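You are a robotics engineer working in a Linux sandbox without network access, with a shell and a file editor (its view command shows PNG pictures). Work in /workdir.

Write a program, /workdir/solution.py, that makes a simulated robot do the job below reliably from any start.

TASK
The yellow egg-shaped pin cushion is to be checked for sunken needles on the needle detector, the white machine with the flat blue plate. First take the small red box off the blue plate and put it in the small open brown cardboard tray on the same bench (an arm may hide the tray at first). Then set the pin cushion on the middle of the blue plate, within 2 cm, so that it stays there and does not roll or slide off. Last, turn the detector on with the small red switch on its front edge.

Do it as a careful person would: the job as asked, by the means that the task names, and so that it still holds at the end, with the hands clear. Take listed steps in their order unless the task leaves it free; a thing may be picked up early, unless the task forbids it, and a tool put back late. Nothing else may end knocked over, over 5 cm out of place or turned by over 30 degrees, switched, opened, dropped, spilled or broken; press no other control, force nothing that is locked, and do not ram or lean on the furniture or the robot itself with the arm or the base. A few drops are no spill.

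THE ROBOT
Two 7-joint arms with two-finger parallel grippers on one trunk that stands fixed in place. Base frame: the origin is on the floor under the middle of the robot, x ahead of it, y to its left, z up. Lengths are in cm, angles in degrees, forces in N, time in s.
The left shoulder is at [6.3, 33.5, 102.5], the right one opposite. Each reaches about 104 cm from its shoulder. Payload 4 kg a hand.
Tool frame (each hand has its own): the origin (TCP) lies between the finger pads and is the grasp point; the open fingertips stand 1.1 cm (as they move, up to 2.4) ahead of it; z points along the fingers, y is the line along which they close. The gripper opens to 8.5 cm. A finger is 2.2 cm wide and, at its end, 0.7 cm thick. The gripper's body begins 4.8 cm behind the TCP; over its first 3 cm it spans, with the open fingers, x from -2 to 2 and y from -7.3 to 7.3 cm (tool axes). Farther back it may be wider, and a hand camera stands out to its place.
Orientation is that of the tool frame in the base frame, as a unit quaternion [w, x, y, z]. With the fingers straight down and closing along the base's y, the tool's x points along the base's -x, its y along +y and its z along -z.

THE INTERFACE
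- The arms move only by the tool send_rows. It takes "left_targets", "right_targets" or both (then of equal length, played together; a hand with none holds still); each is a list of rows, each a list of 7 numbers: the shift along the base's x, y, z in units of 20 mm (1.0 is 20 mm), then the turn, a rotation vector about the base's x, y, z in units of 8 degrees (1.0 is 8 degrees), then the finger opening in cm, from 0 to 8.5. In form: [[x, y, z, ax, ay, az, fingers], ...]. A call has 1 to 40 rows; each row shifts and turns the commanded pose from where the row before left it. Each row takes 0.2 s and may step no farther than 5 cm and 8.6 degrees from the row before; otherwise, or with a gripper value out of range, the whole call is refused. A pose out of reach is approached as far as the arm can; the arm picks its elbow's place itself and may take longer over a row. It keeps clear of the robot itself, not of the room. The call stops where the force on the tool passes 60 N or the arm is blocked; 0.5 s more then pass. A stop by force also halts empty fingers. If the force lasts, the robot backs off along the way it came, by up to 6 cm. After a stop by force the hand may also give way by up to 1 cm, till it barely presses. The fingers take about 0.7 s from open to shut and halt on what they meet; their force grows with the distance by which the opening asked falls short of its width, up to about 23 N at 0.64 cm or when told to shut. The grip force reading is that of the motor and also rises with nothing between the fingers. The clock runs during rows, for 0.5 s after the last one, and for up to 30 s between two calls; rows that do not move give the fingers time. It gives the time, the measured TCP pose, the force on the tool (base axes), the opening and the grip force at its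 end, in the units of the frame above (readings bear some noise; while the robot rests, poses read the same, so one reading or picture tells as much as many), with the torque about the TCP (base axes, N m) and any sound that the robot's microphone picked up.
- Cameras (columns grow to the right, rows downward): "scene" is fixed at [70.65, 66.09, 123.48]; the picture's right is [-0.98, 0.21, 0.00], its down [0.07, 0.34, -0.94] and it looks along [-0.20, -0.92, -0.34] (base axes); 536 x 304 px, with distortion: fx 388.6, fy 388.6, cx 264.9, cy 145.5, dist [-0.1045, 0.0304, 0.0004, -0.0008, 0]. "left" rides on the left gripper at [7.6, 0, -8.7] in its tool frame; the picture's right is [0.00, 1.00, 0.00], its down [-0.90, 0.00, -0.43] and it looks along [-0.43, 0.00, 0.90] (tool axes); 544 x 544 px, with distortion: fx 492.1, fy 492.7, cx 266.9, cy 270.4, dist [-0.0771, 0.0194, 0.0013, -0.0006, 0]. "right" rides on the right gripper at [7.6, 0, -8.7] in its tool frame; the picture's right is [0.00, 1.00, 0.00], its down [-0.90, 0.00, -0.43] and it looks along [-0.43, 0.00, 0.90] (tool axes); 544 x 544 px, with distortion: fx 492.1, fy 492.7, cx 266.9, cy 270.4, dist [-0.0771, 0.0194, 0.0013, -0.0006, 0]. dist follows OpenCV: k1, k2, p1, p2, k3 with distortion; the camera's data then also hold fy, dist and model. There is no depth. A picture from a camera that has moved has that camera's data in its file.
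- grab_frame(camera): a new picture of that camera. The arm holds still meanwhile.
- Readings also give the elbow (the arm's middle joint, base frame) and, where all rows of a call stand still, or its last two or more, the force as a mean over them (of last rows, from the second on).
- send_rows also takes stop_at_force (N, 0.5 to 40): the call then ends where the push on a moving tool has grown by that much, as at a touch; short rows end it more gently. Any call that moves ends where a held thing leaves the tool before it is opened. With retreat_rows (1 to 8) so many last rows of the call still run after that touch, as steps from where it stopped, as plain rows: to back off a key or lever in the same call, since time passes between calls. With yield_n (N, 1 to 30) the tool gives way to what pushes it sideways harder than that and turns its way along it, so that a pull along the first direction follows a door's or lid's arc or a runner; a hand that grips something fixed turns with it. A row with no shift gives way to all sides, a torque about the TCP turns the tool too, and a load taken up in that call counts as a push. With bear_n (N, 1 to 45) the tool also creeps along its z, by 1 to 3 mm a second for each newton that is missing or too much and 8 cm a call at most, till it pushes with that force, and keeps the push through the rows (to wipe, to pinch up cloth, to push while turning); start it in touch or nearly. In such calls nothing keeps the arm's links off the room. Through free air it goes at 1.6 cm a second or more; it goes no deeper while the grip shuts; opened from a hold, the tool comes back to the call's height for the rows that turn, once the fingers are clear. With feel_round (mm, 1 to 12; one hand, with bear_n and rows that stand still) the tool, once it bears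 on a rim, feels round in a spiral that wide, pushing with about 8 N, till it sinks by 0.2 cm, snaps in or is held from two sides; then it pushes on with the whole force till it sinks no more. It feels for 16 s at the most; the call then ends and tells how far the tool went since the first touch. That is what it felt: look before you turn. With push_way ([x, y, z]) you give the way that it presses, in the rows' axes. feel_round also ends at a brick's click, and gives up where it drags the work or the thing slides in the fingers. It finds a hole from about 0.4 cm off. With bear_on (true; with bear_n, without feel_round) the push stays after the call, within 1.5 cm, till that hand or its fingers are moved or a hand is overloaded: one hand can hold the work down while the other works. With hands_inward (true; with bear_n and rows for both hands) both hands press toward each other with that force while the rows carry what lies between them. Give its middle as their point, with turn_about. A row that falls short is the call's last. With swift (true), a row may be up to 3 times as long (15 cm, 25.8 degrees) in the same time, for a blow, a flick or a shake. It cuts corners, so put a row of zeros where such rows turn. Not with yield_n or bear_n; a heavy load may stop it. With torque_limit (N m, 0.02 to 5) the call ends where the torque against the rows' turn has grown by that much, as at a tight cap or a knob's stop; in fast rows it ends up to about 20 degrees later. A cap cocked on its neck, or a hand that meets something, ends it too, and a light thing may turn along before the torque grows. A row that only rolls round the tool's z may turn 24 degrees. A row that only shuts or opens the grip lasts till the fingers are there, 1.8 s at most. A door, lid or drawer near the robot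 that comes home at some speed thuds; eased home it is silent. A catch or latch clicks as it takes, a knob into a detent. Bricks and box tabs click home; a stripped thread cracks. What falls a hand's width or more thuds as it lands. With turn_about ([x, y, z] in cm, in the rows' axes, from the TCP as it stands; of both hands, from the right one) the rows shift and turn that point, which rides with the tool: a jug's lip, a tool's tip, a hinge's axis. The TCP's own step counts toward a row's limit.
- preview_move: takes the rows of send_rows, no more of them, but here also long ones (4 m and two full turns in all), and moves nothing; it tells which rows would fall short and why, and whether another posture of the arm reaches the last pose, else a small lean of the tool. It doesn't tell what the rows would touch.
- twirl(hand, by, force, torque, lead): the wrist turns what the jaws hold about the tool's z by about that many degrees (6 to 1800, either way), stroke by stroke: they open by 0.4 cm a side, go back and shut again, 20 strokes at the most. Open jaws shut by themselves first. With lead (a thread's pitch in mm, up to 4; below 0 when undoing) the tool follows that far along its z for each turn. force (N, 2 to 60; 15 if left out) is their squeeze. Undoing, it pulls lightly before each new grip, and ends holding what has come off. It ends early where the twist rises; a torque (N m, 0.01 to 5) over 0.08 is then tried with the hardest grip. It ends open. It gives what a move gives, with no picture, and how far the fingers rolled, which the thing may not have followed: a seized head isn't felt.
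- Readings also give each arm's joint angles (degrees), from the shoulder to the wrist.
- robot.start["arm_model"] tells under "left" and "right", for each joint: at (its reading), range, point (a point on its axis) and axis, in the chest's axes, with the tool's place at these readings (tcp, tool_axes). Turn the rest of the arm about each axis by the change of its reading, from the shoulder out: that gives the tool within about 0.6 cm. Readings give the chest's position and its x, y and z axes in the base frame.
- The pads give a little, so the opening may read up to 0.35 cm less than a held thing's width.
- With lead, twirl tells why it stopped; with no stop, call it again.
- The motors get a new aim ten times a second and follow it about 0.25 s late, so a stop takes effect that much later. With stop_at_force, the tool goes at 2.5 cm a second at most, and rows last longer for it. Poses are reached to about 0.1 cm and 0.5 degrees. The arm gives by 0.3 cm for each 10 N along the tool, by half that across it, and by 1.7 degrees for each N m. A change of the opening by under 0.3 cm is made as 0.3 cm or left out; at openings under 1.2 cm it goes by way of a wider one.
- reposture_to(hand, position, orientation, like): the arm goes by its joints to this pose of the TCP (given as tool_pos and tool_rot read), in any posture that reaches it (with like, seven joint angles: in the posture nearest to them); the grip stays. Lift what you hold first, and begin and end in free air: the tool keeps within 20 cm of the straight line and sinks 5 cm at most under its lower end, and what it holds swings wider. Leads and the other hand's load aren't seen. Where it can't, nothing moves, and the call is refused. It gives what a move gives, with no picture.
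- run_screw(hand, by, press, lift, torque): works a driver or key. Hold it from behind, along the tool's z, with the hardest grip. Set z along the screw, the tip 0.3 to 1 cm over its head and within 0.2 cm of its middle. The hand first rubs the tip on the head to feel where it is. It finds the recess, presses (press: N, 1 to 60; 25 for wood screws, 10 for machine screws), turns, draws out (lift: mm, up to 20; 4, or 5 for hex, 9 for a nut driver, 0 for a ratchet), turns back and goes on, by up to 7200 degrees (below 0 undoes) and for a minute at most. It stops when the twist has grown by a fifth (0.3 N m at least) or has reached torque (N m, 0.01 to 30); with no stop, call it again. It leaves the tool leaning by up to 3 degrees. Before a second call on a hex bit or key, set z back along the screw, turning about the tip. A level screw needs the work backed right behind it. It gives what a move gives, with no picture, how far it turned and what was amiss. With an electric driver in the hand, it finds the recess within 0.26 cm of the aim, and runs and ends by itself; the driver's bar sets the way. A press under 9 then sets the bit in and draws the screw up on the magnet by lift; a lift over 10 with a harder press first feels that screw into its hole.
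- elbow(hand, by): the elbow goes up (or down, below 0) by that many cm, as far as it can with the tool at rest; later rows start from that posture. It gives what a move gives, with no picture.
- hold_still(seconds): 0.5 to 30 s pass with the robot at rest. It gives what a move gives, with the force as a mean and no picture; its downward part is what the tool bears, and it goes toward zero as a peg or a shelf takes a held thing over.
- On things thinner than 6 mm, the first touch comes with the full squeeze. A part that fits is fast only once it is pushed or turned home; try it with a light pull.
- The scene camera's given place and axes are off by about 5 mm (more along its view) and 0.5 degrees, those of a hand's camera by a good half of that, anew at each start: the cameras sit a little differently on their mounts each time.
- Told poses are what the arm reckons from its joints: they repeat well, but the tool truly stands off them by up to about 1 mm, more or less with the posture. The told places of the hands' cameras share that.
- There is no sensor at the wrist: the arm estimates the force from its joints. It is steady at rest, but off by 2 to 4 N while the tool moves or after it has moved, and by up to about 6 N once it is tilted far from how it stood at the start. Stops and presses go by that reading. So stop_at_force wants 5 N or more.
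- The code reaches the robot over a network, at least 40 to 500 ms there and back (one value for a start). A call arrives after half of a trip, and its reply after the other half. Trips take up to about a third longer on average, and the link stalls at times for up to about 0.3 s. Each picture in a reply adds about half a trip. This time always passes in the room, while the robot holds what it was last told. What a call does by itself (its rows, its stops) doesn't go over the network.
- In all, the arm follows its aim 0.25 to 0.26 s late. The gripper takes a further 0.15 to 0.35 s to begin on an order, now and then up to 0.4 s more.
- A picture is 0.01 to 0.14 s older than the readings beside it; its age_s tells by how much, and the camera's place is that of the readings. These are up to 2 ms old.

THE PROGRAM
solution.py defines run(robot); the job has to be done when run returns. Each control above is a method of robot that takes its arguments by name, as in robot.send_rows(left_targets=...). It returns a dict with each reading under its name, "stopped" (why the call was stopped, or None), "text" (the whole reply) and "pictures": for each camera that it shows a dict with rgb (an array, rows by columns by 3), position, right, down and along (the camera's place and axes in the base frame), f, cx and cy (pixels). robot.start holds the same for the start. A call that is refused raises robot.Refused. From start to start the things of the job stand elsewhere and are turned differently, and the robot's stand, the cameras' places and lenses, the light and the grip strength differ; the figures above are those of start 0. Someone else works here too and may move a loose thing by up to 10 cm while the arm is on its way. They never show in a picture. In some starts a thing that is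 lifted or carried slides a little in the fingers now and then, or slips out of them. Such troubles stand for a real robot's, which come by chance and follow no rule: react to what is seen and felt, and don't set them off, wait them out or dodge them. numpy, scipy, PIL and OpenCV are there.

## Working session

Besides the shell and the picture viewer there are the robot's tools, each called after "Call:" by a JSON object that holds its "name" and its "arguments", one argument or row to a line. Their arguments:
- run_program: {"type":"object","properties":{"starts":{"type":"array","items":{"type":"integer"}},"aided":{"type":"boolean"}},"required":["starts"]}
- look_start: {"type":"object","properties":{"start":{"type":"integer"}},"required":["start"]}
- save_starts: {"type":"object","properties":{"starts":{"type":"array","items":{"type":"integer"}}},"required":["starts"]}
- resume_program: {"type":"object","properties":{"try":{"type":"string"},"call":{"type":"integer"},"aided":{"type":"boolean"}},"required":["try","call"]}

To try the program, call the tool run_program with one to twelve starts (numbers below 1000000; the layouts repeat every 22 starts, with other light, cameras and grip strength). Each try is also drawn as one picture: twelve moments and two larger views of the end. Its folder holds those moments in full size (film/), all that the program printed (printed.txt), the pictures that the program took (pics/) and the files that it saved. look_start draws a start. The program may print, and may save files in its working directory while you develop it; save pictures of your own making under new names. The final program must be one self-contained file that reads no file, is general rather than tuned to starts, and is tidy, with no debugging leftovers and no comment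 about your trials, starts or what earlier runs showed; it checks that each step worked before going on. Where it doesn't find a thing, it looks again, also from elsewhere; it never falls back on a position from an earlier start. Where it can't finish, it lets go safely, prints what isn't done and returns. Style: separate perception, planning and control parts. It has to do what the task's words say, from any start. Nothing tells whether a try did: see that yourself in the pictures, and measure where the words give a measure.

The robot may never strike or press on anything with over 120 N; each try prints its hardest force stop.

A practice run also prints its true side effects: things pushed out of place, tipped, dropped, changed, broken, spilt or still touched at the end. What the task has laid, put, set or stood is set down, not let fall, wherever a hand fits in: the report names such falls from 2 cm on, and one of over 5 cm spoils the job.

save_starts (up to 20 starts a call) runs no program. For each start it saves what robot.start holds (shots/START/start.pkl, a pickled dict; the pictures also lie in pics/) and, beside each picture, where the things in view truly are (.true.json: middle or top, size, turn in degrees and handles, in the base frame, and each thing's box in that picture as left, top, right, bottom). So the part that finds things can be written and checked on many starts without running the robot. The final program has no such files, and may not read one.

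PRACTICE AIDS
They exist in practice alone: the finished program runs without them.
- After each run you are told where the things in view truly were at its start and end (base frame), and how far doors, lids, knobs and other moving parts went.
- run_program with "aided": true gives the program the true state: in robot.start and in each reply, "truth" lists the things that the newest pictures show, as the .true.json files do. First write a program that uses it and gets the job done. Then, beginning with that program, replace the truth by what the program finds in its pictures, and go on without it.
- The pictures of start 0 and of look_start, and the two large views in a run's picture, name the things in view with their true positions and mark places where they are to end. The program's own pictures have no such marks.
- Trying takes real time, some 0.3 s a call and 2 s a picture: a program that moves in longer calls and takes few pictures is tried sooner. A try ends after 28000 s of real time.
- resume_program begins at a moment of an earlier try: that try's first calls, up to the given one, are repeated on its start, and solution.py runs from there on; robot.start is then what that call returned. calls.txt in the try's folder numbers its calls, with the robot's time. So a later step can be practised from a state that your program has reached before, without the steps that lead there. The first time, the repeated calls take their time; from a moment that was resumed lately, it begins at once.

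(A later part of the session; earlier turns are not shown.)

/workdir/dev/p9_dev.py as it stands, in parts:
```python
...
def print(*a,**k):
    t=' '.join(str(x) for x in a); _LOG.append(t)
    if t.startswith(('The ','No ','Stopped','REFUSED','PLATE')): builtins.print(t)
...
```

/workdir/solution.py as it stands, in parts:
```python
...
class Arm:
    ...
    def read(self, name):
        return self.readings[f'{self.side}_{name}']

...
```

Call:
{"name": "run_program", "arguments": {
  "starts": [116,117,118,119,120,129]
}}

```text
start 116: the program ran to its end; ended at 205 s after 80 calls; force stops 0; side effects: none; picture: runs/027_start116/film.png
truly, at the start (base frame, cm): hook box middle [73.5, -40.0, 84.1], turned -90.0 degrees; bits tray top [58.0, -2.0, 78.5], turned -90.0 degrees; pin cushion middle [61.9, -17.5, 80.7], turned 65.0 degrees; needle detector plate top [73.5, -40.0, 83.0], turned -90.0 degrees; needle detector power switch middle [54.9, -50.0, 80.1], turned to -0.0 degrees (shut 0.0, open 50.0); jacket on a hanger middle [22.7, -72.1, 109.1], turned -92.0 degrees; bits tray middle [58.0, -2.0, 80.5], turned -90.0 degrees; empty spool middle [56.0, 13.0, 79.2], turned -90.0 degrees; ribbon winder crank middle [81.8, -2.0, 90.5], turned to 0.0 degrees (shut 0.0, open 360.0); ribbon winder zero key middle [70.7, -11.0, 81.0], slid to -0.0 (shut 0.0, open 0.4); bagged skirt middle [64.0, -69.0, 79.6], turned -87.0 degrees; take-up turntable middle [78.5, -11.0, 83.9], turned to 0.0 degrees (shut 0.0, open 360.0); jacket on a hanger middle [14.6, -72.2, 109.1], turned -89.0 degrees; ribbon winder middle [78.5, -2.0, 82.7], turned -90.0 degrees; blazer button middle [57.7, 20.8, 78.5], turned -60.0 degrees; work ticket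 middle [51.5, -28.0, 78.1], its own corners [[49.5, -24.2, 78.0], [48.5, -31.1, 78.0], [53.5, -31.8, 78.0], [54.5, -24.9, 78.0]], 100% lying open
truly, at the end (base frame, cm): hook box middle [57.9, -1.8, 79.4], turned -90.0 degrees; bits tray top [58.0, -2.0, 78.5], turned -90.0 degrees; pin cushion middle [73.4, -40.0, 85.7], turned 97.0 degrees; needle detector plate top [73.5, -40.0, 83.0], turned -90.0 degrees; needle detector power switch middle [54.9, -50.0, 81.5], turned to 49.2 degrees (shut 0.0, open 50.0); needle detector middle [78.5, -40.0, 84.2], turned -90.0 degrees; sixth row fourth notion drawer middle [98.7, -33.7, 117.0], slid to 0.0 (shut 0.0, open 12.8); sixth row fifth notion drawer middle [98.7, -47.5, 117.0], slid to 0.0 (shut 0.0, open 12.8); fifth row fourth notion drawer middle [98.7, -33.7, 126.3], slid to 0.0 (shut 0.0, open 12.8); fifth row fifth notion drawer middle [98.7, -47.5, 126.3], slid to 0.0 (shut 0.0, open 12.8); work ticket middle [51.5, -28.0, 78.1], its own corners [[49.5, -24.2, 78.0], [48.5, -31.1, 78.0], [53.5, -31.8, 78.0], [54.5, -24.9, 78.0]], 100% lying open; sixth row third notion drawer middle [98.7, -19.9, 117.0], slid to 0.0 (shut 0.0, open 12.8); sixth row sixth notion drawer middle [98.7, -61.3, 117.0], slid to 0.0 (shut 0.0, open 12.8); take-up turntable middle [78.5, -11.0, 83.9], turned to 0.0 degrees (shut 0.0, open 360.0); ribbon winder zero key middle [70.7, -11.0, 81.0], slid to -0.0 (shut 0.0, open 0.4); fifth row third notion drawer middle [98.7, -19.9, 126.3], slid to 0.0 (shut 0.0, open 12.8)
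truly, parts that move: needle detector power switch turns from 0 (shut) to 50 (open) degrees: -0 at the start, -0 to 49.2 on the way, 49.2 at the end; ribbon winder crank turns from 0 (shut) to 360 (open) degrees: 0 at the start, 0 to 0 on the way, 0 at the end; ribbon winder zero key slides from 0 (shut) to 4 (open) mm: -0 at the start, -0 to -0 on the way, -0 at the end; take-up turntable turns from 0 (shut) to 360 (open) degrees: 0 at the start, 0 to 0 on the way, 0 at the end; sixth row fourth notion drawer slides from 0 (shut) to 128 (open) mm: 0 at the start, 0 to 0 on the way, 0 at the end; sixth row fifth notion drawer slides from 0 (shut) to 128 (open) mm: 0 at the start, 0 to 0 on the way, 0 at the end; sixth row third notion drawer slides from 0 (shut) to 128 (open) mm: 0 at the start, 0 to 0 on the way, 0 at the end; fifth row fourth notion drawer slides from 0 (shut) to 128 (open) mm: 0 at the start, 0 to 0 on the way, 0 at the end
Done: find the detector.
Done: put the red box in the tray.
Done: set the pin cushion on the middle of the plate.
Done: turn the detector on.
Done: make sure that the pin cushion has stayed in place.

start 117: the program ran to its end; ended at 235 s after 83 calls; force stops 0; side effects: none; picture: runs/027_start117/film.png
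truly, at the start (base frame, cm): hook box middle [73.5, -40.0, 84.1], turned -90.0 degrees; bits tray top [58.0, -2.0, 78.5], turned -90.0 degrees; pin cushion middle [56.7, -18.0, 80.7], turned 104.0 degrees; needle detector plate top [73.5, -40.0, 83.0], turned -90.0 degrees; needle detector power switch middle [54.9, -50.0, 80.1], turned to -0.0 degrees (shut 0.0, open 50.0); jacket on a hanger middle [22.6, -72.1, 109.1], turned -92.0 degrees; bits tray middle [58.0, -2.0, 80.5], turned -90.0 degrees; jacket on a hanger middle [14.6, -72.2, 109.1], turned -89.0 degrees; work ticket middle [51.5, -28.0, 78.1], its own corners [[49.5, -24.2, 78.0], [48.5, -31.1, 78.0], [53.5, -31.8, 78.0], [54.5, -24.9, 78.0]], 100% lying open; skirt on a hanger middle [8.6, -72.1, 112.9], turned -90.0 degrees; empty spool middle [56.0, 13.0, 79.2], turned -90.0 degrees; ribbon winder zero key middle [70.7, -11.0, 81.0], slid to -0.0 (shut 0.0, open 0.4); bagged skirt middle [64.0, -69.0, 79.6], turned -87.0 degrees; take-up turntable middle [78.5, -11.0, 83.9], turned to 0.0 degrees (shut 0.0, open 360.0); ribbon winder crank middle [81.8, -2.0, 90.5], turned to 0.0 degrees (shut 0.0, open 360.0); skirt on a hanger middle [2.7, -72.0, 112.9], turned -88.0 degrees
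truly, at the end (base frame, cm): hook box middle [57.9, -2.1, 79.4], turned -90.0 degrees; bits tray top [58.0, -2.0, 78.5], turned -90.0 degrees; pin cushion middle [73.6, -40.1, 85.7], turned 86.0 degrees; needle detector plate top [73.5, -40.0, 83.0], turned -90.0 degrees; needle detector power switch middle [54.9, -50.0, 81.5], turned to 48.6 degrees (shut 0.0, open 50.0); needle detector middle [78.5, -40.0, 84.2], turned -90.0 degrees; sixth row fourth notion drawer middle [98.7, -33.7, 117.0], slid to 0.0 (shut 0.0, open 12.8); sixth row fifth notion drawer middle [98.7, -47.5, 117.0], slid to 0.0 (shut 0.0, open 12.8); fifth row fourth notion drawer middle [98.7, -33.7, 126.3], slid to 0.0 (shut 0.0, open 12.8); fifth row fifth notion drawer middle [98.7, -47.5, 126.3], slid to 0.0 (shut 0.0, open 12.8); sixth row third notion drawer middle [98.7, -19.9, 117.0], slid to 0.0 (shut 0.0, open 12.8); work ticket middle [51.5, -28.0, 78.1], its own corners [[49.5, -24.2, 78.0], [48.5, -31.1, 78.0], [53.5, -31.8, 78.0], [54.5, -24.9, 78.0]], 100% lying open; sixth row sixth notion drawer middle [98.7, -61.3, 117.0], slid to 0.0 (shut 0.0, open 12.8); take-up turntable middle [78.5, -11.0, 83.9], turned to 0.0 degrees (shut 0.0, open 360.0); ribbon winder zero key middle [70.7, -11.0, 81.0], slid to -0.0 (shut 0.0, open 0.4); fifth row third notion drawer middle [98.7, -19.9, 126.3], slid to 0.0 (shut 0.0, open 12.8)
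truly, parts that move: needle detector power switch turns from 0 (shut) to 50 (open) degrees: -0 at the start, -0 to 48.6 on the way, 48.6 at the end; ribbon winder zero key slides from 0 (shut) to 4 (open) mm: -0 at the start, -0 to -0 on the way, -0 at the end; take-up turntable turns from 0 (shut) to 360 (open) degrees: 0 at the start, 0 to 0 on the way, 0 at the end; ribbon winder crank turns from 0 (shut) to 360 (open) degrees: 0 at the start, 0 to 0 on the way, 0 at the end; sixth row fourth notion drawer slides from 0 (shut) to 128 (open) mm: 0 at the start, 0 to 0 on the way, 0 at the end; sixth row fifth notion drawer slides from 0 (shut) to 128 (open) mm: 0 at the start, 0 to 0 on the way, 0 at the end; sixth row third notion drawer slides from 0 (shut) to 128 (open) mm: 0 at the start, 0 to 0 on the way, 0 at the end; fifth row fourth notion drawer slides from 0 (shut) to 128 (open) mm: 0 at the start, 0 to 0 on the way, 0 at the end
Done: find the detector.
Done: put the red box in the tray.
Done: set the pin cushion on the middle of the plate.
Done: turn the detector on.
Done: make sure that the pin cushion has stayed in place.

start 118: the program ran to its end; ended at 225 s after 81 calls; force stops 0; side effects: none; picture: runs/027_start118/film.png
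truly, at the start (base frame, cm): hook box middle [78.5, -45.0, 84.1], turned -90.0 degrees; bits tray top [65.8, -6.6, 78.5], turned -95.0 degrees; pin cushion middle [68.2, -25.3, 80.7], turned -92.0 degrees; needle detector plate top [78.5, -45.0, 83.0], turned -90.0 degrees; needle detector power switch middle [59.9, -55.0, 80.1], turned to -0.0 degrees (shut 0.0, open 50.0); jacket on a hanger middle [27.7, -77.1, 109.1], turned -92.0 degrees; jacket on a hanger middle [19.6, -77.2, 109.1], turned -89.0 degrees; bits tray middle [65.8, -6.6, 80.5], turned -95.0 degrees; empty spool middle [61.0, 8.0, 79.2], turned -90.0 degrees; skirt on a hanger middle [13.6, -77.1, 112.9], turned -90.0 degrees; work ticket middle [56.5, -33.0, 78.1], its own corners [[54.5, -29.2, 78.0], [53.5, -36.1, 78.0], [58.5, -36.8, 78.0], [59.5, -29.9, 78.0]], 100% lying open; shirt button middle [59.3, 15.8, 78.5], turned -43.0 degrees; bagged skirt middle [69.0, -74.0, 79.6], turned -87.0 degrees; ribbon winder zero key middle [75.7, -16.0, 81.0], slid to -0.0 (shut 0.0, open 0.4); blazer button middle [62.7, 15.8, 78.5], turned -60.0 degrees; button dish middle [61.0, 19.0, 78.6], turned -90.0 degrees
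truly, at the end (base frame, cm): hook box middle [65.8, -6.3, 79.4], turned -96.0 degrees; bits tray top [65.8, -6.6, 78.5], turned -95.0 degrees; pin cushion middle [78.5, -44.9, 85.7], turned -98.0 degrees; needle detector plate top [78.5, -45.0, 83.0], turned -90.0 degrees; needle detector power switch middle [59.9, -55.0, 81.5], turned to 48.6 degrees (shut 0.0, open 50.0); needle detector middle [83.5, -45.0, 84.2], turned -90.0 degrees; sixth row fourth notion drawer middle [103.7, -38.7, 117.0], slid to 0.0 (shut 0.0, open 12.8); sixth row fifth notion drawer middle [103.7, -52.5, 117.0], slid to 0.0 (shut 0.0, open 12.8); fifth row fourth notion drawer middle [103.7, -38.7, 126.3], slid to 0.0 (shut 0.0, open 12.8); fifth row fifth notion drawer middle [103.7, -52.5, 126.3], slid to 0.0 (shut 0.0, open 12.8); sixth row third notion drawer middle [103.7, -24.9, 117.0], slid to 0.0 (shut 0.0, open 12.8); work ticket middle [56.5, -33.0, 78.1], its own corners [[54.5, -29.2, 78.0], [53.5, -36.1, 78.0], [58.5, -36.8, 78.0], [59.5, -29.9, 78.0]], 100% lying open; sixth row sixth notion drawer middle [103.7, -66.3, 117.0], slid to 0.0 (shut 0.0, open 12.8); take-up turntable middle [83.5, -16.0, 83.9], turned to 0.0 degrees (shut 0.0, open 360.0); ribbon winder zero key middle [75.7, -16.0, 81.0], slid to -0.0 (shut 0.0, open 0.4); fifth row third notion drawer middle [103.7, -24.9, 126.3], slid to 0.0 (shut 0.0, open 12.8)
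truly, parts that move: needle detector power switch turns from 0 (shut) to 50 (open) degrees: -0 at the start, -0 to 48.6 on the way, 48.6 at the end; ribbon winder zero key slides from 0 (shut) to 4 (open) mm: -0 at the start, -0 to -0 on the way, -0 at the end; take-up turntable turns from 0 (shut) to 360 (open) degrees: 0 at the start, 0 to 0 on the way, 0 at the end; sixth row fourth notion drawer slides from 0 (shut) to 128 (open) mm: 0 at the start, 0 to 0 on the way, 0 at the end; sixth row fifth notion drawer slides from 0 (shut) to 128 (open) mm: 0 at the start, 0 to 0 on the way, 0 at the end; sixth row third notion drawer slides from 0 (shut) to 128 (open) mm: 0 at the start, 0 to 0 on the way, 0 at the end; fifth row fourth notion drawer slides from 0 (shut) to 128 (open) mm: 0 at the start, 0 to 0 on the way, 0 at the end; ribbon winder crank turns from 0 (shut) to 360 (open) degrees: 0 at the start, 0 to 0 on the way, 0 at the end
Done: find the detector.
Done: put the red box in the tray.
Done: set the pin cushion on the middle of the plate.
Done: turn the detector on.
Done: make sure that the pin cushion has stayed in place.

start 119: the program ran to its end; ended at 208 s after 79 calls; force stops 0; side effects: none; picture: runs/027_start119/film.png
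truly, at the start (base frame, cm): hook box middle [73.5, -45.0, 84.1], turned -90.0 degrees; bits tray top [61.5, -8.5, 78.5], turned -101.0 degrees; pin cushion middle [52.2, -23.6, 80.7], turned 91.0 degrees; needle detector plate top [73.5, -45.0, 83.0], turned -90.0 degrees; needle detector power switch middle [54.9, -55.0, 80.1], turned to -0.0 degrees (shut 0.0, open 50.0); empty spool middle [56.0, 8.0, 79.2], turned -90.0 degrees; bits tray middle [61.5, -8.5, 80.5], turned -101.0 degrees; jacket on a hanger middle [22.7, -77.1, 109.1], turned -92.0 degrees; shirt button middle [54.3, 15.8, 78.5], turned -43.0 degrees; jacket on a hanger middle [14.6, -77.2, 109.1], turned -89.0 degrees; blazer button middle [57.7, 15.8, 78.5], turned -60.0 degrees; shirt button middle [54.3, 19.0, 78.5], turned -86.0 degrees; work ticket middle [51.5, -33.0, 78.1], its own corners [[49.5, -29.2, 78.0], [48.5, -36.1, 78.0], [53.5, -36.8, 78.0], [54.5, -29.9, 78.0]], 100% lying open; button dish middle [56.0, 19.0, 78.6], turned -90.0 degrees; blazer button middle [57.7, 19.0, 78.5], turned -27.0 degrees; skirt on a hanger middle [8.6, -77.1, 112.9], turned -90.0 degrees
truly, at the end (base frame, cm): hook box middle [61.7, -8.6, 79.4], turned -102.0 degrees; bits tray top [61.5, -8.5, 78.5], turned -101.0 degrees; pin cushion middle [73.5, -45.1, 85.7], turned 82.0 degrees; needle detector plate top [73.5, -45.0, 83.0], turned -90.0 degrees; needle detector power switch middle [54.9, -55.0, 81.5], turned to 49.4 degrees (shut 0.0, open 50.0); needle detector middle [78.5, -45.0, 84.2], turned -90.0 degrees; sixth row fourth notion drawer middle [98.7, -38.7, 117.0], slid to 0.0 (shut 0.0, open 12.8); sixth row fifth notion drawer middle [98.7, -52.5, 117.0], slid to 0.0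 (shut 0.0, open 12.8); fifth row fourth notion drawer middle [98.7, -38.7, 126.3], slid to 0.0 (shut 0.0, open 12.8); fifth row fifth notion drawer middle [98.7, -52.5, 126.3], slid to 0.0 (shut 0.0, open 12.8); sixth row third notion drawer middle [98.7, -24.9, 117.0], slid to 0.0 (shut 0.0, open 12.8); work ticket middle [51.5, -33.0, 78.1], its own corners [[49.5, -29.2, 78.0], [48.5, -36.1, 78.0], [53.5, -36.8, 78.0], [54.5, -29.9, 78.0]], 100% lying open; sixth row sixth notion drawer middle [98.7, -66.3, 117.0], slid to 0.0 (shut 0.0, open 12.8); take-up turntable middle [78.5, -16.0, 83.9], turned to 0.0 degrees (shut 0.0, open 360.0); ribbon winder zero key middle [70.7, -16.0, 81.0], slid to -0.0 (shut 0.0, open 0.4); fifth row third notion drawer middle [98.7, -24.9, 126.3], slid to 0.0 (shut 0.0, open 12.8)
truly, parts that move: needle detector power switch turns from 0 (shut) to 50 (open) degrees: -0 at the start, -0 to 49.4 on the way, 49.4 at the end; ribbon winder zero key slides from 0 (shut) to 4 (open) mm: -0 at the start, -0 to -0 on the way, -0 at the end; take-up turntable turns from 0 (shut) to 360 (open) degrees: 0 at the start, 0 to 0 on the way, 0 at the end; sixth row fourth notion drawer slides from 0 (shut) to 128 (open) mm: 0 at the start, 0 to 0 on the way, 0 at the end; sixth row fifth notion drawer slides from 0 (shut) to 128 (open) mm: 0 at the start, 0 to 0 on the way, 0 at the end; sixth row third notion drawer slides from 0 (shut) to 128 (open) mm: 0 at the start, 0 to 0 on the way, 0 at the end; ribbon winder crank turns from 0 (shut) to 360 (open) degrees: 0 at the start, 0 to 0 on the way, 0 at the end; fifth row fourth notion drawer slides from 0 (shut) to 128 (open) mm: 0 at the start, 0 to 0 on the way, 0 at the end
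Done: find the detector.
Done: put the red box in the tray.
Done: set the pin cushion on the middle of the plate.
Done: turn the detector on.
Done: make sure that the pin cushion has stayed in place.

start 120: the program ran to its end; ended at 239 s after 85 calls; force stops 0; side effects: none; picture: runs/027_start120/film.png
truly, at the start (base frame, cm): hook box middle [73.5, -35.0, 84.1], turned -90.0 degrees; pin cushion middle [54.6, -14.8, 80.7], turned 81.0 degrees; needle detector plate top [73.5, -35.0, 83.0], turned -90.0 degrees; jacket on a hanger middle [14.6, -67.3, 109.1], turned -89.0 degrees; jacket on a hanger middle [22.7, -66.9, 109.1], turned -92.0 degrees; skirt on a hanger middle [8.6, -67.1, 112.9], turned -90.0 degrees; skirt on a hanger middle [2.7, -67.0, 112.9], turned -88.0 degrees; skirt on a hanger middle [-2.6, -67.1, 112.9], turned -90.0 degrees; work ticket middle [51.5, -23.0, 78.1], its own corners [[49.5, -19.2, 78.0], [48.5, -26.1, 78.0], [53.5, -26.8, 78.0], [54.5, -19.9, 78.0]], 100% lying open; shirt button middle [54.3, 32.2, 78.5], turned -4.0 degrees; shirt button middle [54.3, 29.0, 78.5], turned -86.0 degrees; shirt button middle [54.3, 25.8, 78.5], turned -43.0 degrees; button dish middle [56.0, 29.0, 78.6], turned -90.0 degrees; blouse cuff middle [53.8, 48.0, 78.0], its own corners [[49.3, 41.0, 78.0], [58.3, 41.0, 78.0], [58.3, 55.0, 78.0], [49.3, 55.0, 78.0]], 100% lying open
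truly, at the end (base frame, cm): hook box middle [55.3, 6.2, 79.4], turned -174.0 degrees; pin cushion middle [73.4, -34.9, 85.7], turned 88.0 degrees; needle detector plate top [73.5, -35.0, 83.0], turned -90.0 degrees; needle detector power switch middle [54.9, -45.0, 81.5], turned to 49.8 degrees (shut 0.0, open 50.0); needle detector middle [78.5, -35.0, 84.2], turned -90.0 degrees; sixth row fourth notion drawer middle [98.7, -28.7, 117.0], slid to 0.0 (shut 0.0, open 12.8); sixth row fifth notion drawer middle [98.7, -42.5, 117.0], slid to 0.0 (shut 0.0, open 12.8); fifth row fourth notion drawer middle [98.7, -28.7, 126.3], slid to 0.0 (shut 0.0, open 12.8); fifth row fifth notion drawer middle [98.7, -42.5, 126.3], slid to 0.0 (shut 0.0, open 12.8); sixth row third notion drawer middle [98.7, -14.9, 117.0], slid to 0.0 (shut 0.0, open 12.8); work ticket middle [51.5, -23.0, 78.1], its own corners [[49.5, -19.2, 78.0], [48.5, -26.1, 78.0], [53.5, -26.8, 78.0], [54.5, -19.9, 78.0]], 100% lying open; sixth row sixth notion drawer middle [98.7, -56.3, 117.0], slid to 0.0 (shut 0.0, open 12.8); take-up turntable middle [78.5, -6.0, 83.9], turned to 0.0 degrees (shut 0.0, open 360.0); fifth row third notion drawer middle [98.7, -14.9, 126.3], slid to 0.0 (shut 0.0, open 12.8); fifth row sixth notion drawer middle [98.7, -56.3, 126.3], slid to 0.0 (shut 0.0, open 12.8); fourth row fourth notion drawer middle [98.7, -28.7, 135.6], slid to 0.0 (shut 0.0, open 12.8)
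truly, parts that move: needle detector power switch turns from 0 (shut) to 50 (open) degrees: -0 at the start, -0 to 49.8 on the way, 49.8 at the end; ribbon winder zero key slides from 0 (shut) to 4 (open) mm: -0 at the start, -0 to -0 on the way, -0 at the end; take-up turntable turns from 0 (shut) to 360 (open) degrees: 0 at the start, 0 to 0 on the way, 0 at the end; sixth row fourth notion drawer slides from 0 (shut) to 128 (open) mm: 0 at the start, 0 to 0 on the way, 0 at the end; sixth row fifth notion drawer slides from 0 (shut) to 128 (open) mm: 0 at the start, 0 to 0 on the way, 0 at the end; sixth row third notion drawer slides from 0 (shut) to 128 (open) mm: 0 at the start, 0 to 0 on the way, 0 at the end; fifth row fourth notion drawer slides from 0 (shut) to 128 (open) mm: 0 at the start, 0 to 0 on the way, 0 at the end; ribbon winder crank turns from 0 (shut) to 360 (open) degrees: 0 at the start, 0 to 0 on the way, 0 at the end
Done: find the detector.
Done: put the red box in the tray.
Done: set the pin cushion on the middle of the plate.
Done: turn the detector on.
Done: make sure that the pin cushion has stayed in place.

start 129: the program ran to its end; ended at 235 s after 93 calls; force stops 0; side effects: none; picture: runs/027_start129/film.png
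truly, at the start (base frame, cm): hook box middle [73.5, -40.0, 84.1], turned -90.0 degrees; bits tray top [61.1, -1.8, 78.5], turned -91.0 degrees; pin cushion middle [59.0, -18.0, 80.7], turned -90.0 degrees; needle detector plate top [73.5, -40.0, 83.0], turned -90.0 degrees; needle detector power switch middle [54.9, -50.0, 80.1], turned to -0.0 degrees (shut 0.0, open 50.0); jacket on a hanger middle [22.7, -72.1, 109.1], turned -92.0 degrees; jacket on a hanger middle [14.6, -72.2, 109.1], turned -89.0 degrees; bits tray middle [61.1, -1.8, 80.5], turned -91.0 degrees; skirt on a hanger middle [8.6, -72.1, 112.9], turned -90.0 degrees; empty spool middle [56.0, 13.0, 79.2], turned -90.0 degrees; skirt on a hanger middle [2.7, -72.0, 112.9], turned -88.0 degrees; shirt button middle [54.3, 20.8, 78.5], turned -43.0 degrees; ribbon winder zero key middle [70.7, -11.0, 81.0], slid to -0.0 (shut 0.0, open 0.4); blazer button middle [57.7, 20.8, 78.5], turned -60.0 degrees; ribbon winder crank middle [81.8, -2.0, 90.5], turned to 0.0 degrees (shut 0.0, open 360.0); work ticket middle [51.5, -28.0, 78.1], its own corners [[49.5, -24.2, 78.0], [48.5, -31.1, 78.0], [53.5, -31.8, 78.0], [54.5, -24.9, 78.0]], 100% lying open
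truly, at the end (base frame, cm): hook box middle [61.0, -1.7, 79.4], turned -90.0 degrees; bits tray top [61.1, -1.8, 78.5], turned -91.0 degrees; pin cushion middle [73.6, -39.9, 85.7], turned -96.0 degrees; needle detector plate top [73.5, -40.0, 83.0], turned -90.0 degrees; needle detector power switch middle [54.9, -50.0, 81.5], turned to 49.7 degrees (shut 0.0, open 50.0); needle detector middle [78.5, -40.0, 84.2], turned -90.0 degrees; sixth row fourth notion drawer middle [98.7, -33.7, 117.0], slid to 0.0 (shut 0.0, open 12.8); sixth row fifth notion drawer middle [98.7, -47.5, 117.0], slid to 0.0 (shut 0.0, open 12.8); fifth row fourth notion drawer middle [98.7, -33.7, 126.3], slid to 0.0 (shut 0.0, open 12.8); fifth row fifth notion drawer middle [98.7, -47.5, 126.3], slid to 0.0 (shut 0.0, open 12.8); sixth row third notion drawer middle [98.7, -19.9, 117.0], slid to 0.0 (shut 0.0, open 12.8); work ticket middle [51.5, -28.0, 78.1], its own corners [[49.5, -24.2, 78.0], [48.5, -31.1, 78.0], [53.5, -31.8, 78.0], [54.5, -24.9, 78.0]], 100% lying open; sixth row sixth notion drawer middle [98.7, -61.3, 117.0], slid to 0.0 (shut 0.0, open 12.8); take-up turntable middle [78.5, -11.0, 83.9], turned to 0.0 degrees (shut 0.0, open 360.0); ribbon winder zero key middle [70.7, -11.0, 81.0], slid to -0.0 (shut 0.0, open 0.4); fifth row third notion drawer middle [98.7, -19.9, 126.3], slid to 0.0 (shut 0.0, open 12.8)
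truly, parts that move: needle detector power switch turns from 0 (shut) to 50 (open) degrees: -0 at the start, -0 to 49.7 on the way, 49.7 at the end; ribbon winder zero key slides from 0 (shut) to 4 (open) mm: -0 at the start, -0 to -0 on the way, -0 at the end; ribbon winder crank turns from 0 (shut) to 360 (open) degrees: 0 at the start, 0 to 0 on the way, 0 at the end; take-up turntable turns from 0 (shut) to 360 (open) degrees: 0 at the start, 0 to 0 on the way, 0 at the end; sixth row fourth notion drawer slides from 0 (shut) to 128 (open) mm: 0 at the start, 0 to 0 on the way, 0 at the end; sixth row fifth notion drawer slides from 0 (shut) to 128 (open) mm: 0 at the start, 0 to 0 on the way, 0 at the end; sixth row third notion drawer slides from 0 (shut) to 128 (open) mm: 0 at the start, 0 to 0 on the way, 0 at the end; fifth row fourth notion drawer slides from 0 (shut) to 128 (open) mm: 0 at the start, 0 to 0 on the way, 0 at the end
Done: find the detector.
The box is no longer between the fingers.
Done: put the red box in the tray.
Done: set the pin cushion on the middle of the plate.
Done: turn the detector on.
Done: make sure that the pin cushion has stayed in place.
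```

View /workdir/runs/027_start120/film.png

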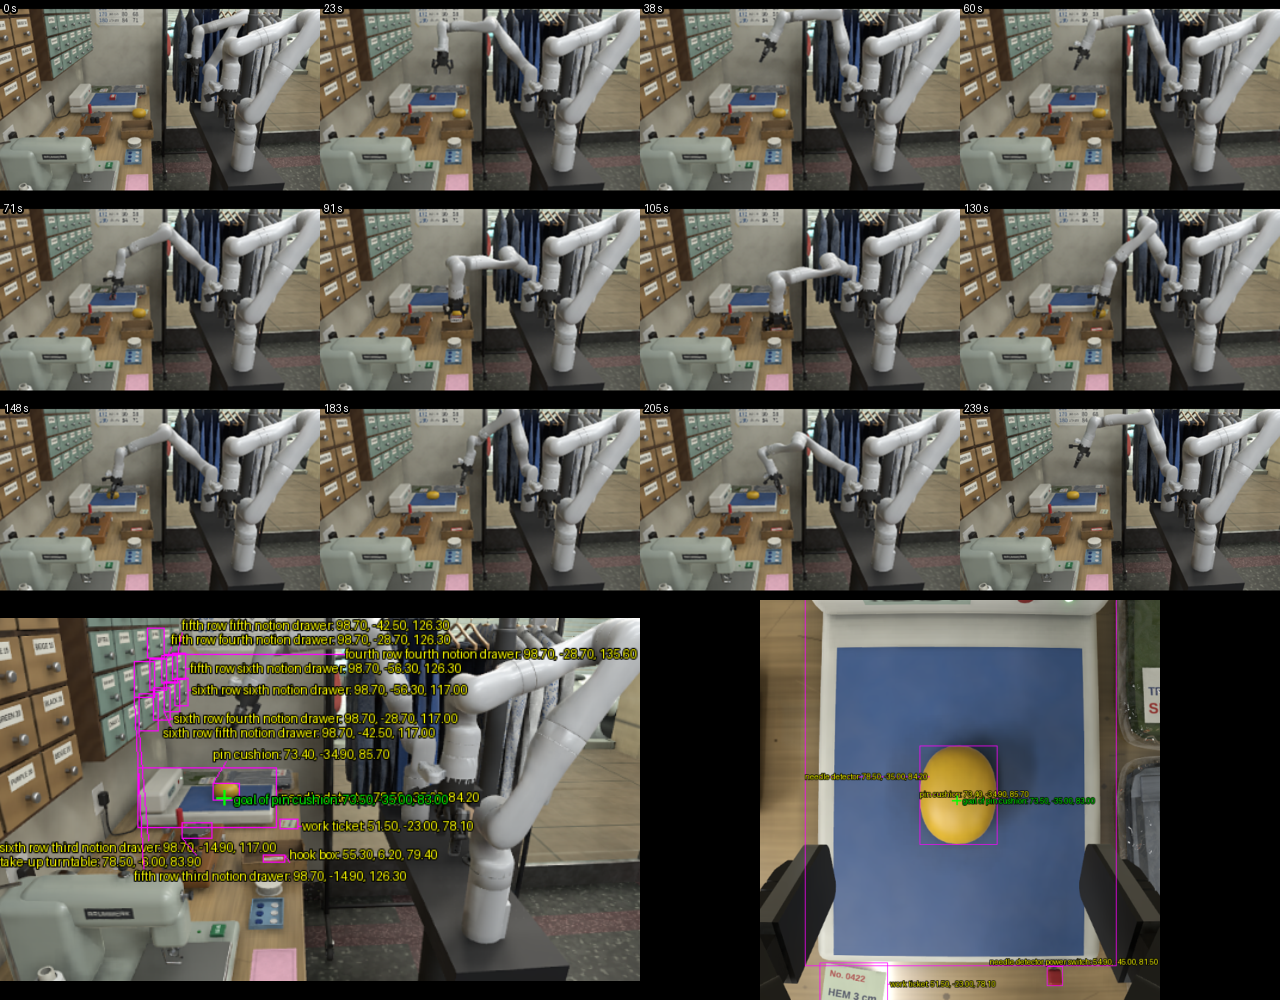

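View /workdir/runs/026_start111/film.png

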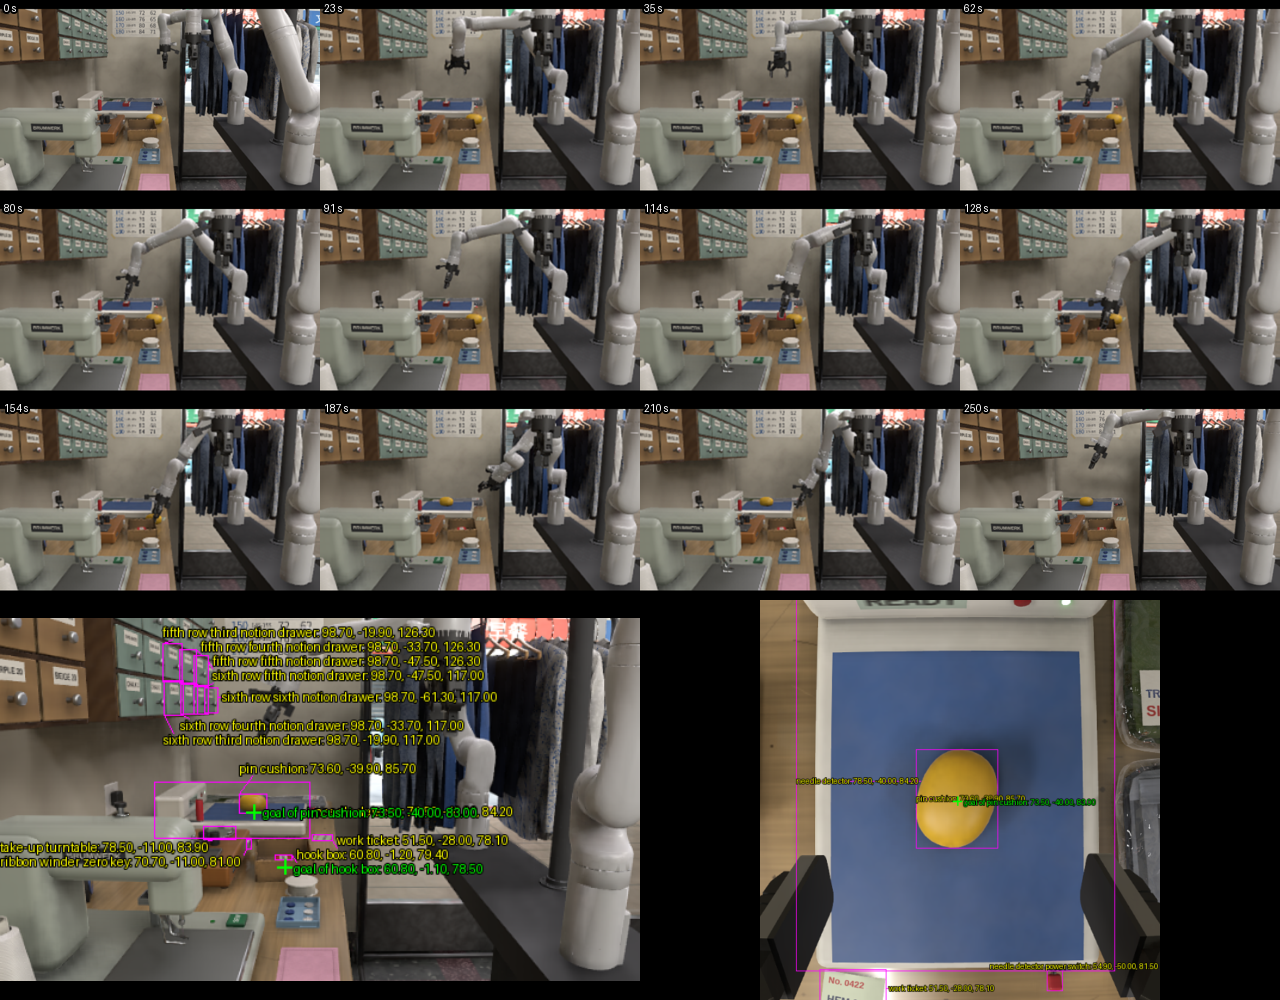

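```bash
cd /workdir && sed -n 17,52p runs/026_start111/calls.txt | tr '\n' ';'; echo; ls runs/026_start111/pics | head -30 | tr '\n' ' '; ls runs/027_start120/pics | tr '\n' ' '
```

```text
17 55.8 s grab_frame;18 57.5 s send_rows;19 62.3 s send_rows;20 62.5 s grab_frame;21 64.2 s send_rows;22 66.1 s hold_still;23 67.2 s send_rows;24 69.1 s hold_still;25 70.4 s send_rows;26 72.3 s hold_still;27 74.1 s send_rows;28 75.2 s send_rows;29 77.1 s hold_still;30 78.3 s send_rows;31 80.2 s hold_still;32 82.1 s send_rows;33 84.2 s send_rows;34 85.9 s reposture_to;35 86.1 s grab_frame;36 89.2 s reposture_to;37 89.5 s grab_frame;38 91.2 s send_rows;39 96.0 s send_rows;40 96.2 s grab_frame;41 98.1 s send_rows;42 100.0 s hold_still;43 101.6 s send_rows;44 103.5 s hold_still;45 105.0 s send_rows;46 106.9 s hold_still;47 108.7 s send_rows;48 114.0 s send_rows;49 114.3 s grab_frame;50 117.7 s send_rows;51 120.9 s send_rows;52 122.8 s send_rows;
000_left.json 000_left.png 000_right.json 000_right.png 000_scene.json 000_scene.png 005_right.json 005_right.png 008_right.json 008_right.png 011_right.json 011_right.png 014_right.json 014_right.png 017_right.json 017_right.png 019_right.json 019_right.png 022_right.json 022_right.png 024_right.json 024_right.png 028_right.json 028_right.png 047_right.json 047_right.png 049_right.json 049_right.png 053_right.json 053_right.png 000_left.json 000_left.png 000_right.json 000_right.png 000_scene.json 000_scene.png 002_right.json 002_right.png 005_right.json 005_right.png 008_right.json 008_right.png 011_right.json 011_right.png 014_right.json 014_right.png 016_right.json 016_right.png 020_right.json 020_right.png 023_right.json 023_right.png 025_right.json 025_right.png 028_right.json 028_right.png 030_right.json 030_right.png 034_right.json 034_right.png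 047_right.json 047_right.png 058_right.json 058_right.png 060_right.json 060_right.png 063_right.json 063_right.png 067_right.json 067_right.png 083_right.json 083_right.png 085_right.json 085_right.png 088_right.json 088_right.png 091_right.json 091_right.png 105_right.json 105_right.png 107_right.json 107_right.png 110_right.json 110_right.png 112_right.json 112_right.png 
```

```bash
cd /workdir && ls runs/026_start110/pics/*right.png | xargs -n1 basename | head -14 | tr '\n' ' '; echo; ls runs/027_start129/pics/*right.png | xargs -n1 basename | head -14 | tr '\n' ' '; cat > /tmp/v.py <<'EOF'
import glob,cv2,numpy as np
def L(r): return sorted(glob.glob(f'runs/{r}/pics/*_right.png'))
rows=[]
for r in ('026_start110','027_start129'):
    f=L(r); rows.append(np.hstack([cv2.resize(cv2.imread(x),(250,250)) for x in f[7:12]]))
f=L('027_start120'); rows.append(np.hstack([cv2.resize(cv2.imread(x),(250,250)) for x in f[11:16]]))
cv2.imwrite('v/chk.png',np.vstack(rows))
EOF
python3 /tmp/v.py
```

```text
000_right.png 005_right.png 008_right.png 011_right.png 013_right.png 017_right.png 019_right.png 022_right.png 024_right.png 028_right.png 031_right.png 034_right.png 036_right.png 040_right.png 
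000_right.png 005_right.png 008_right.png 011_right.png 013_right.png 017_right.png 019_right.png 022_right.png 024_right.png 028_right.png 031_right.png 034_right.png 036_right.png 040_right.png xargs: basename: terminated by signal 13
xargs: basename: terminated by signal 13
```

View /workdir/v/chk.png

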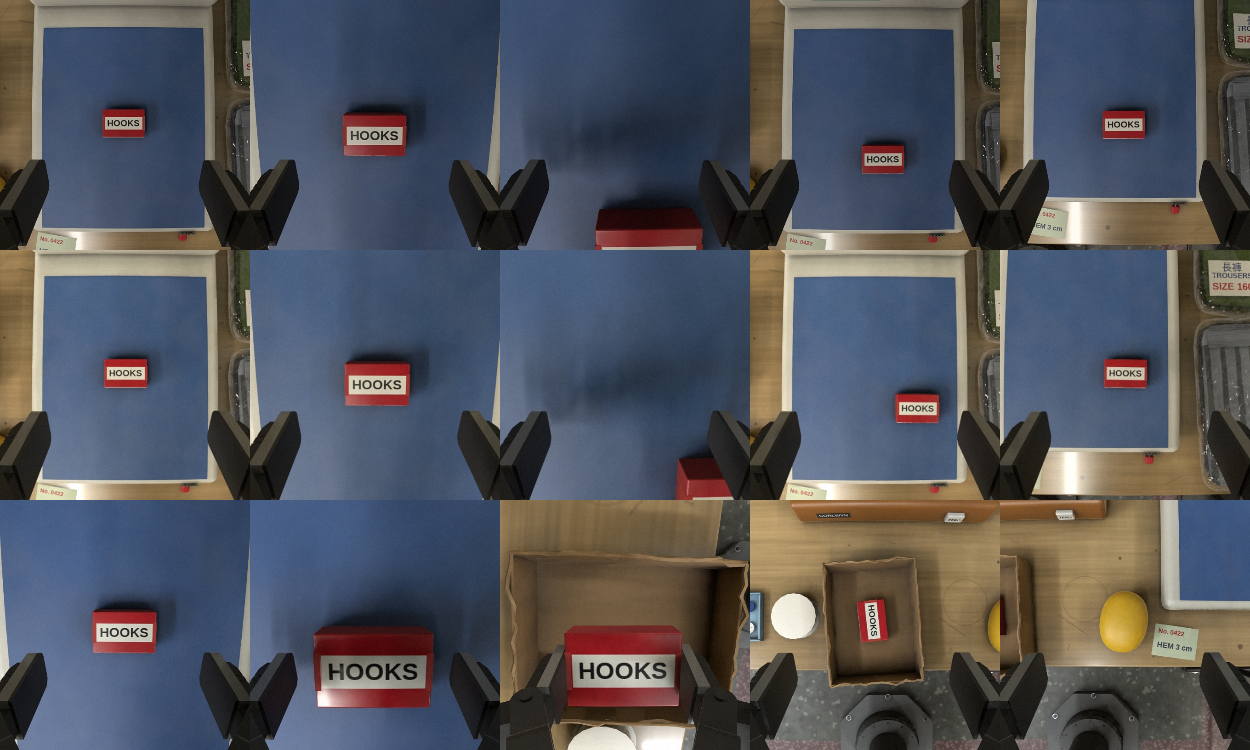

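```bash
cd /workdir && cmp solution.py runs/027_start129/solution.py && cmp solution.py runs/026_start110/solution.py && echo same-as-tested; grep -nE "DBG|truth|pickle|open\(|start [0-9]|trial|earlier" solution.py; grep -n "^import\|^from" solution.py; python3 - <<'EOF'
import ast,re
s=open('/workdir/solution.py').read(); t=ast.parse(s)
names=[n.name for n in ast.walk(t) if isinstance(n,(ast.FunctionDef,ast.ClassDef))]+[x.id for n in t.body if isinstance(n,ast.Assign) for x in n.targets if isinstance(x,ast.Name)]
print('unused:',[n for n in names if len(re.findall(r'\b'+n+r'\b',s))<2 and not n.startswith('__')])
EOF
```

```text
same-as-tested
7:from dataclasses import dataclass, replace
8:from itertools import product
10:import cv2
11:import numpy as np
12:from scipy.optimize import least_squares
13:from scipy.spatial.transform import Rotation
unused: ['run']
```

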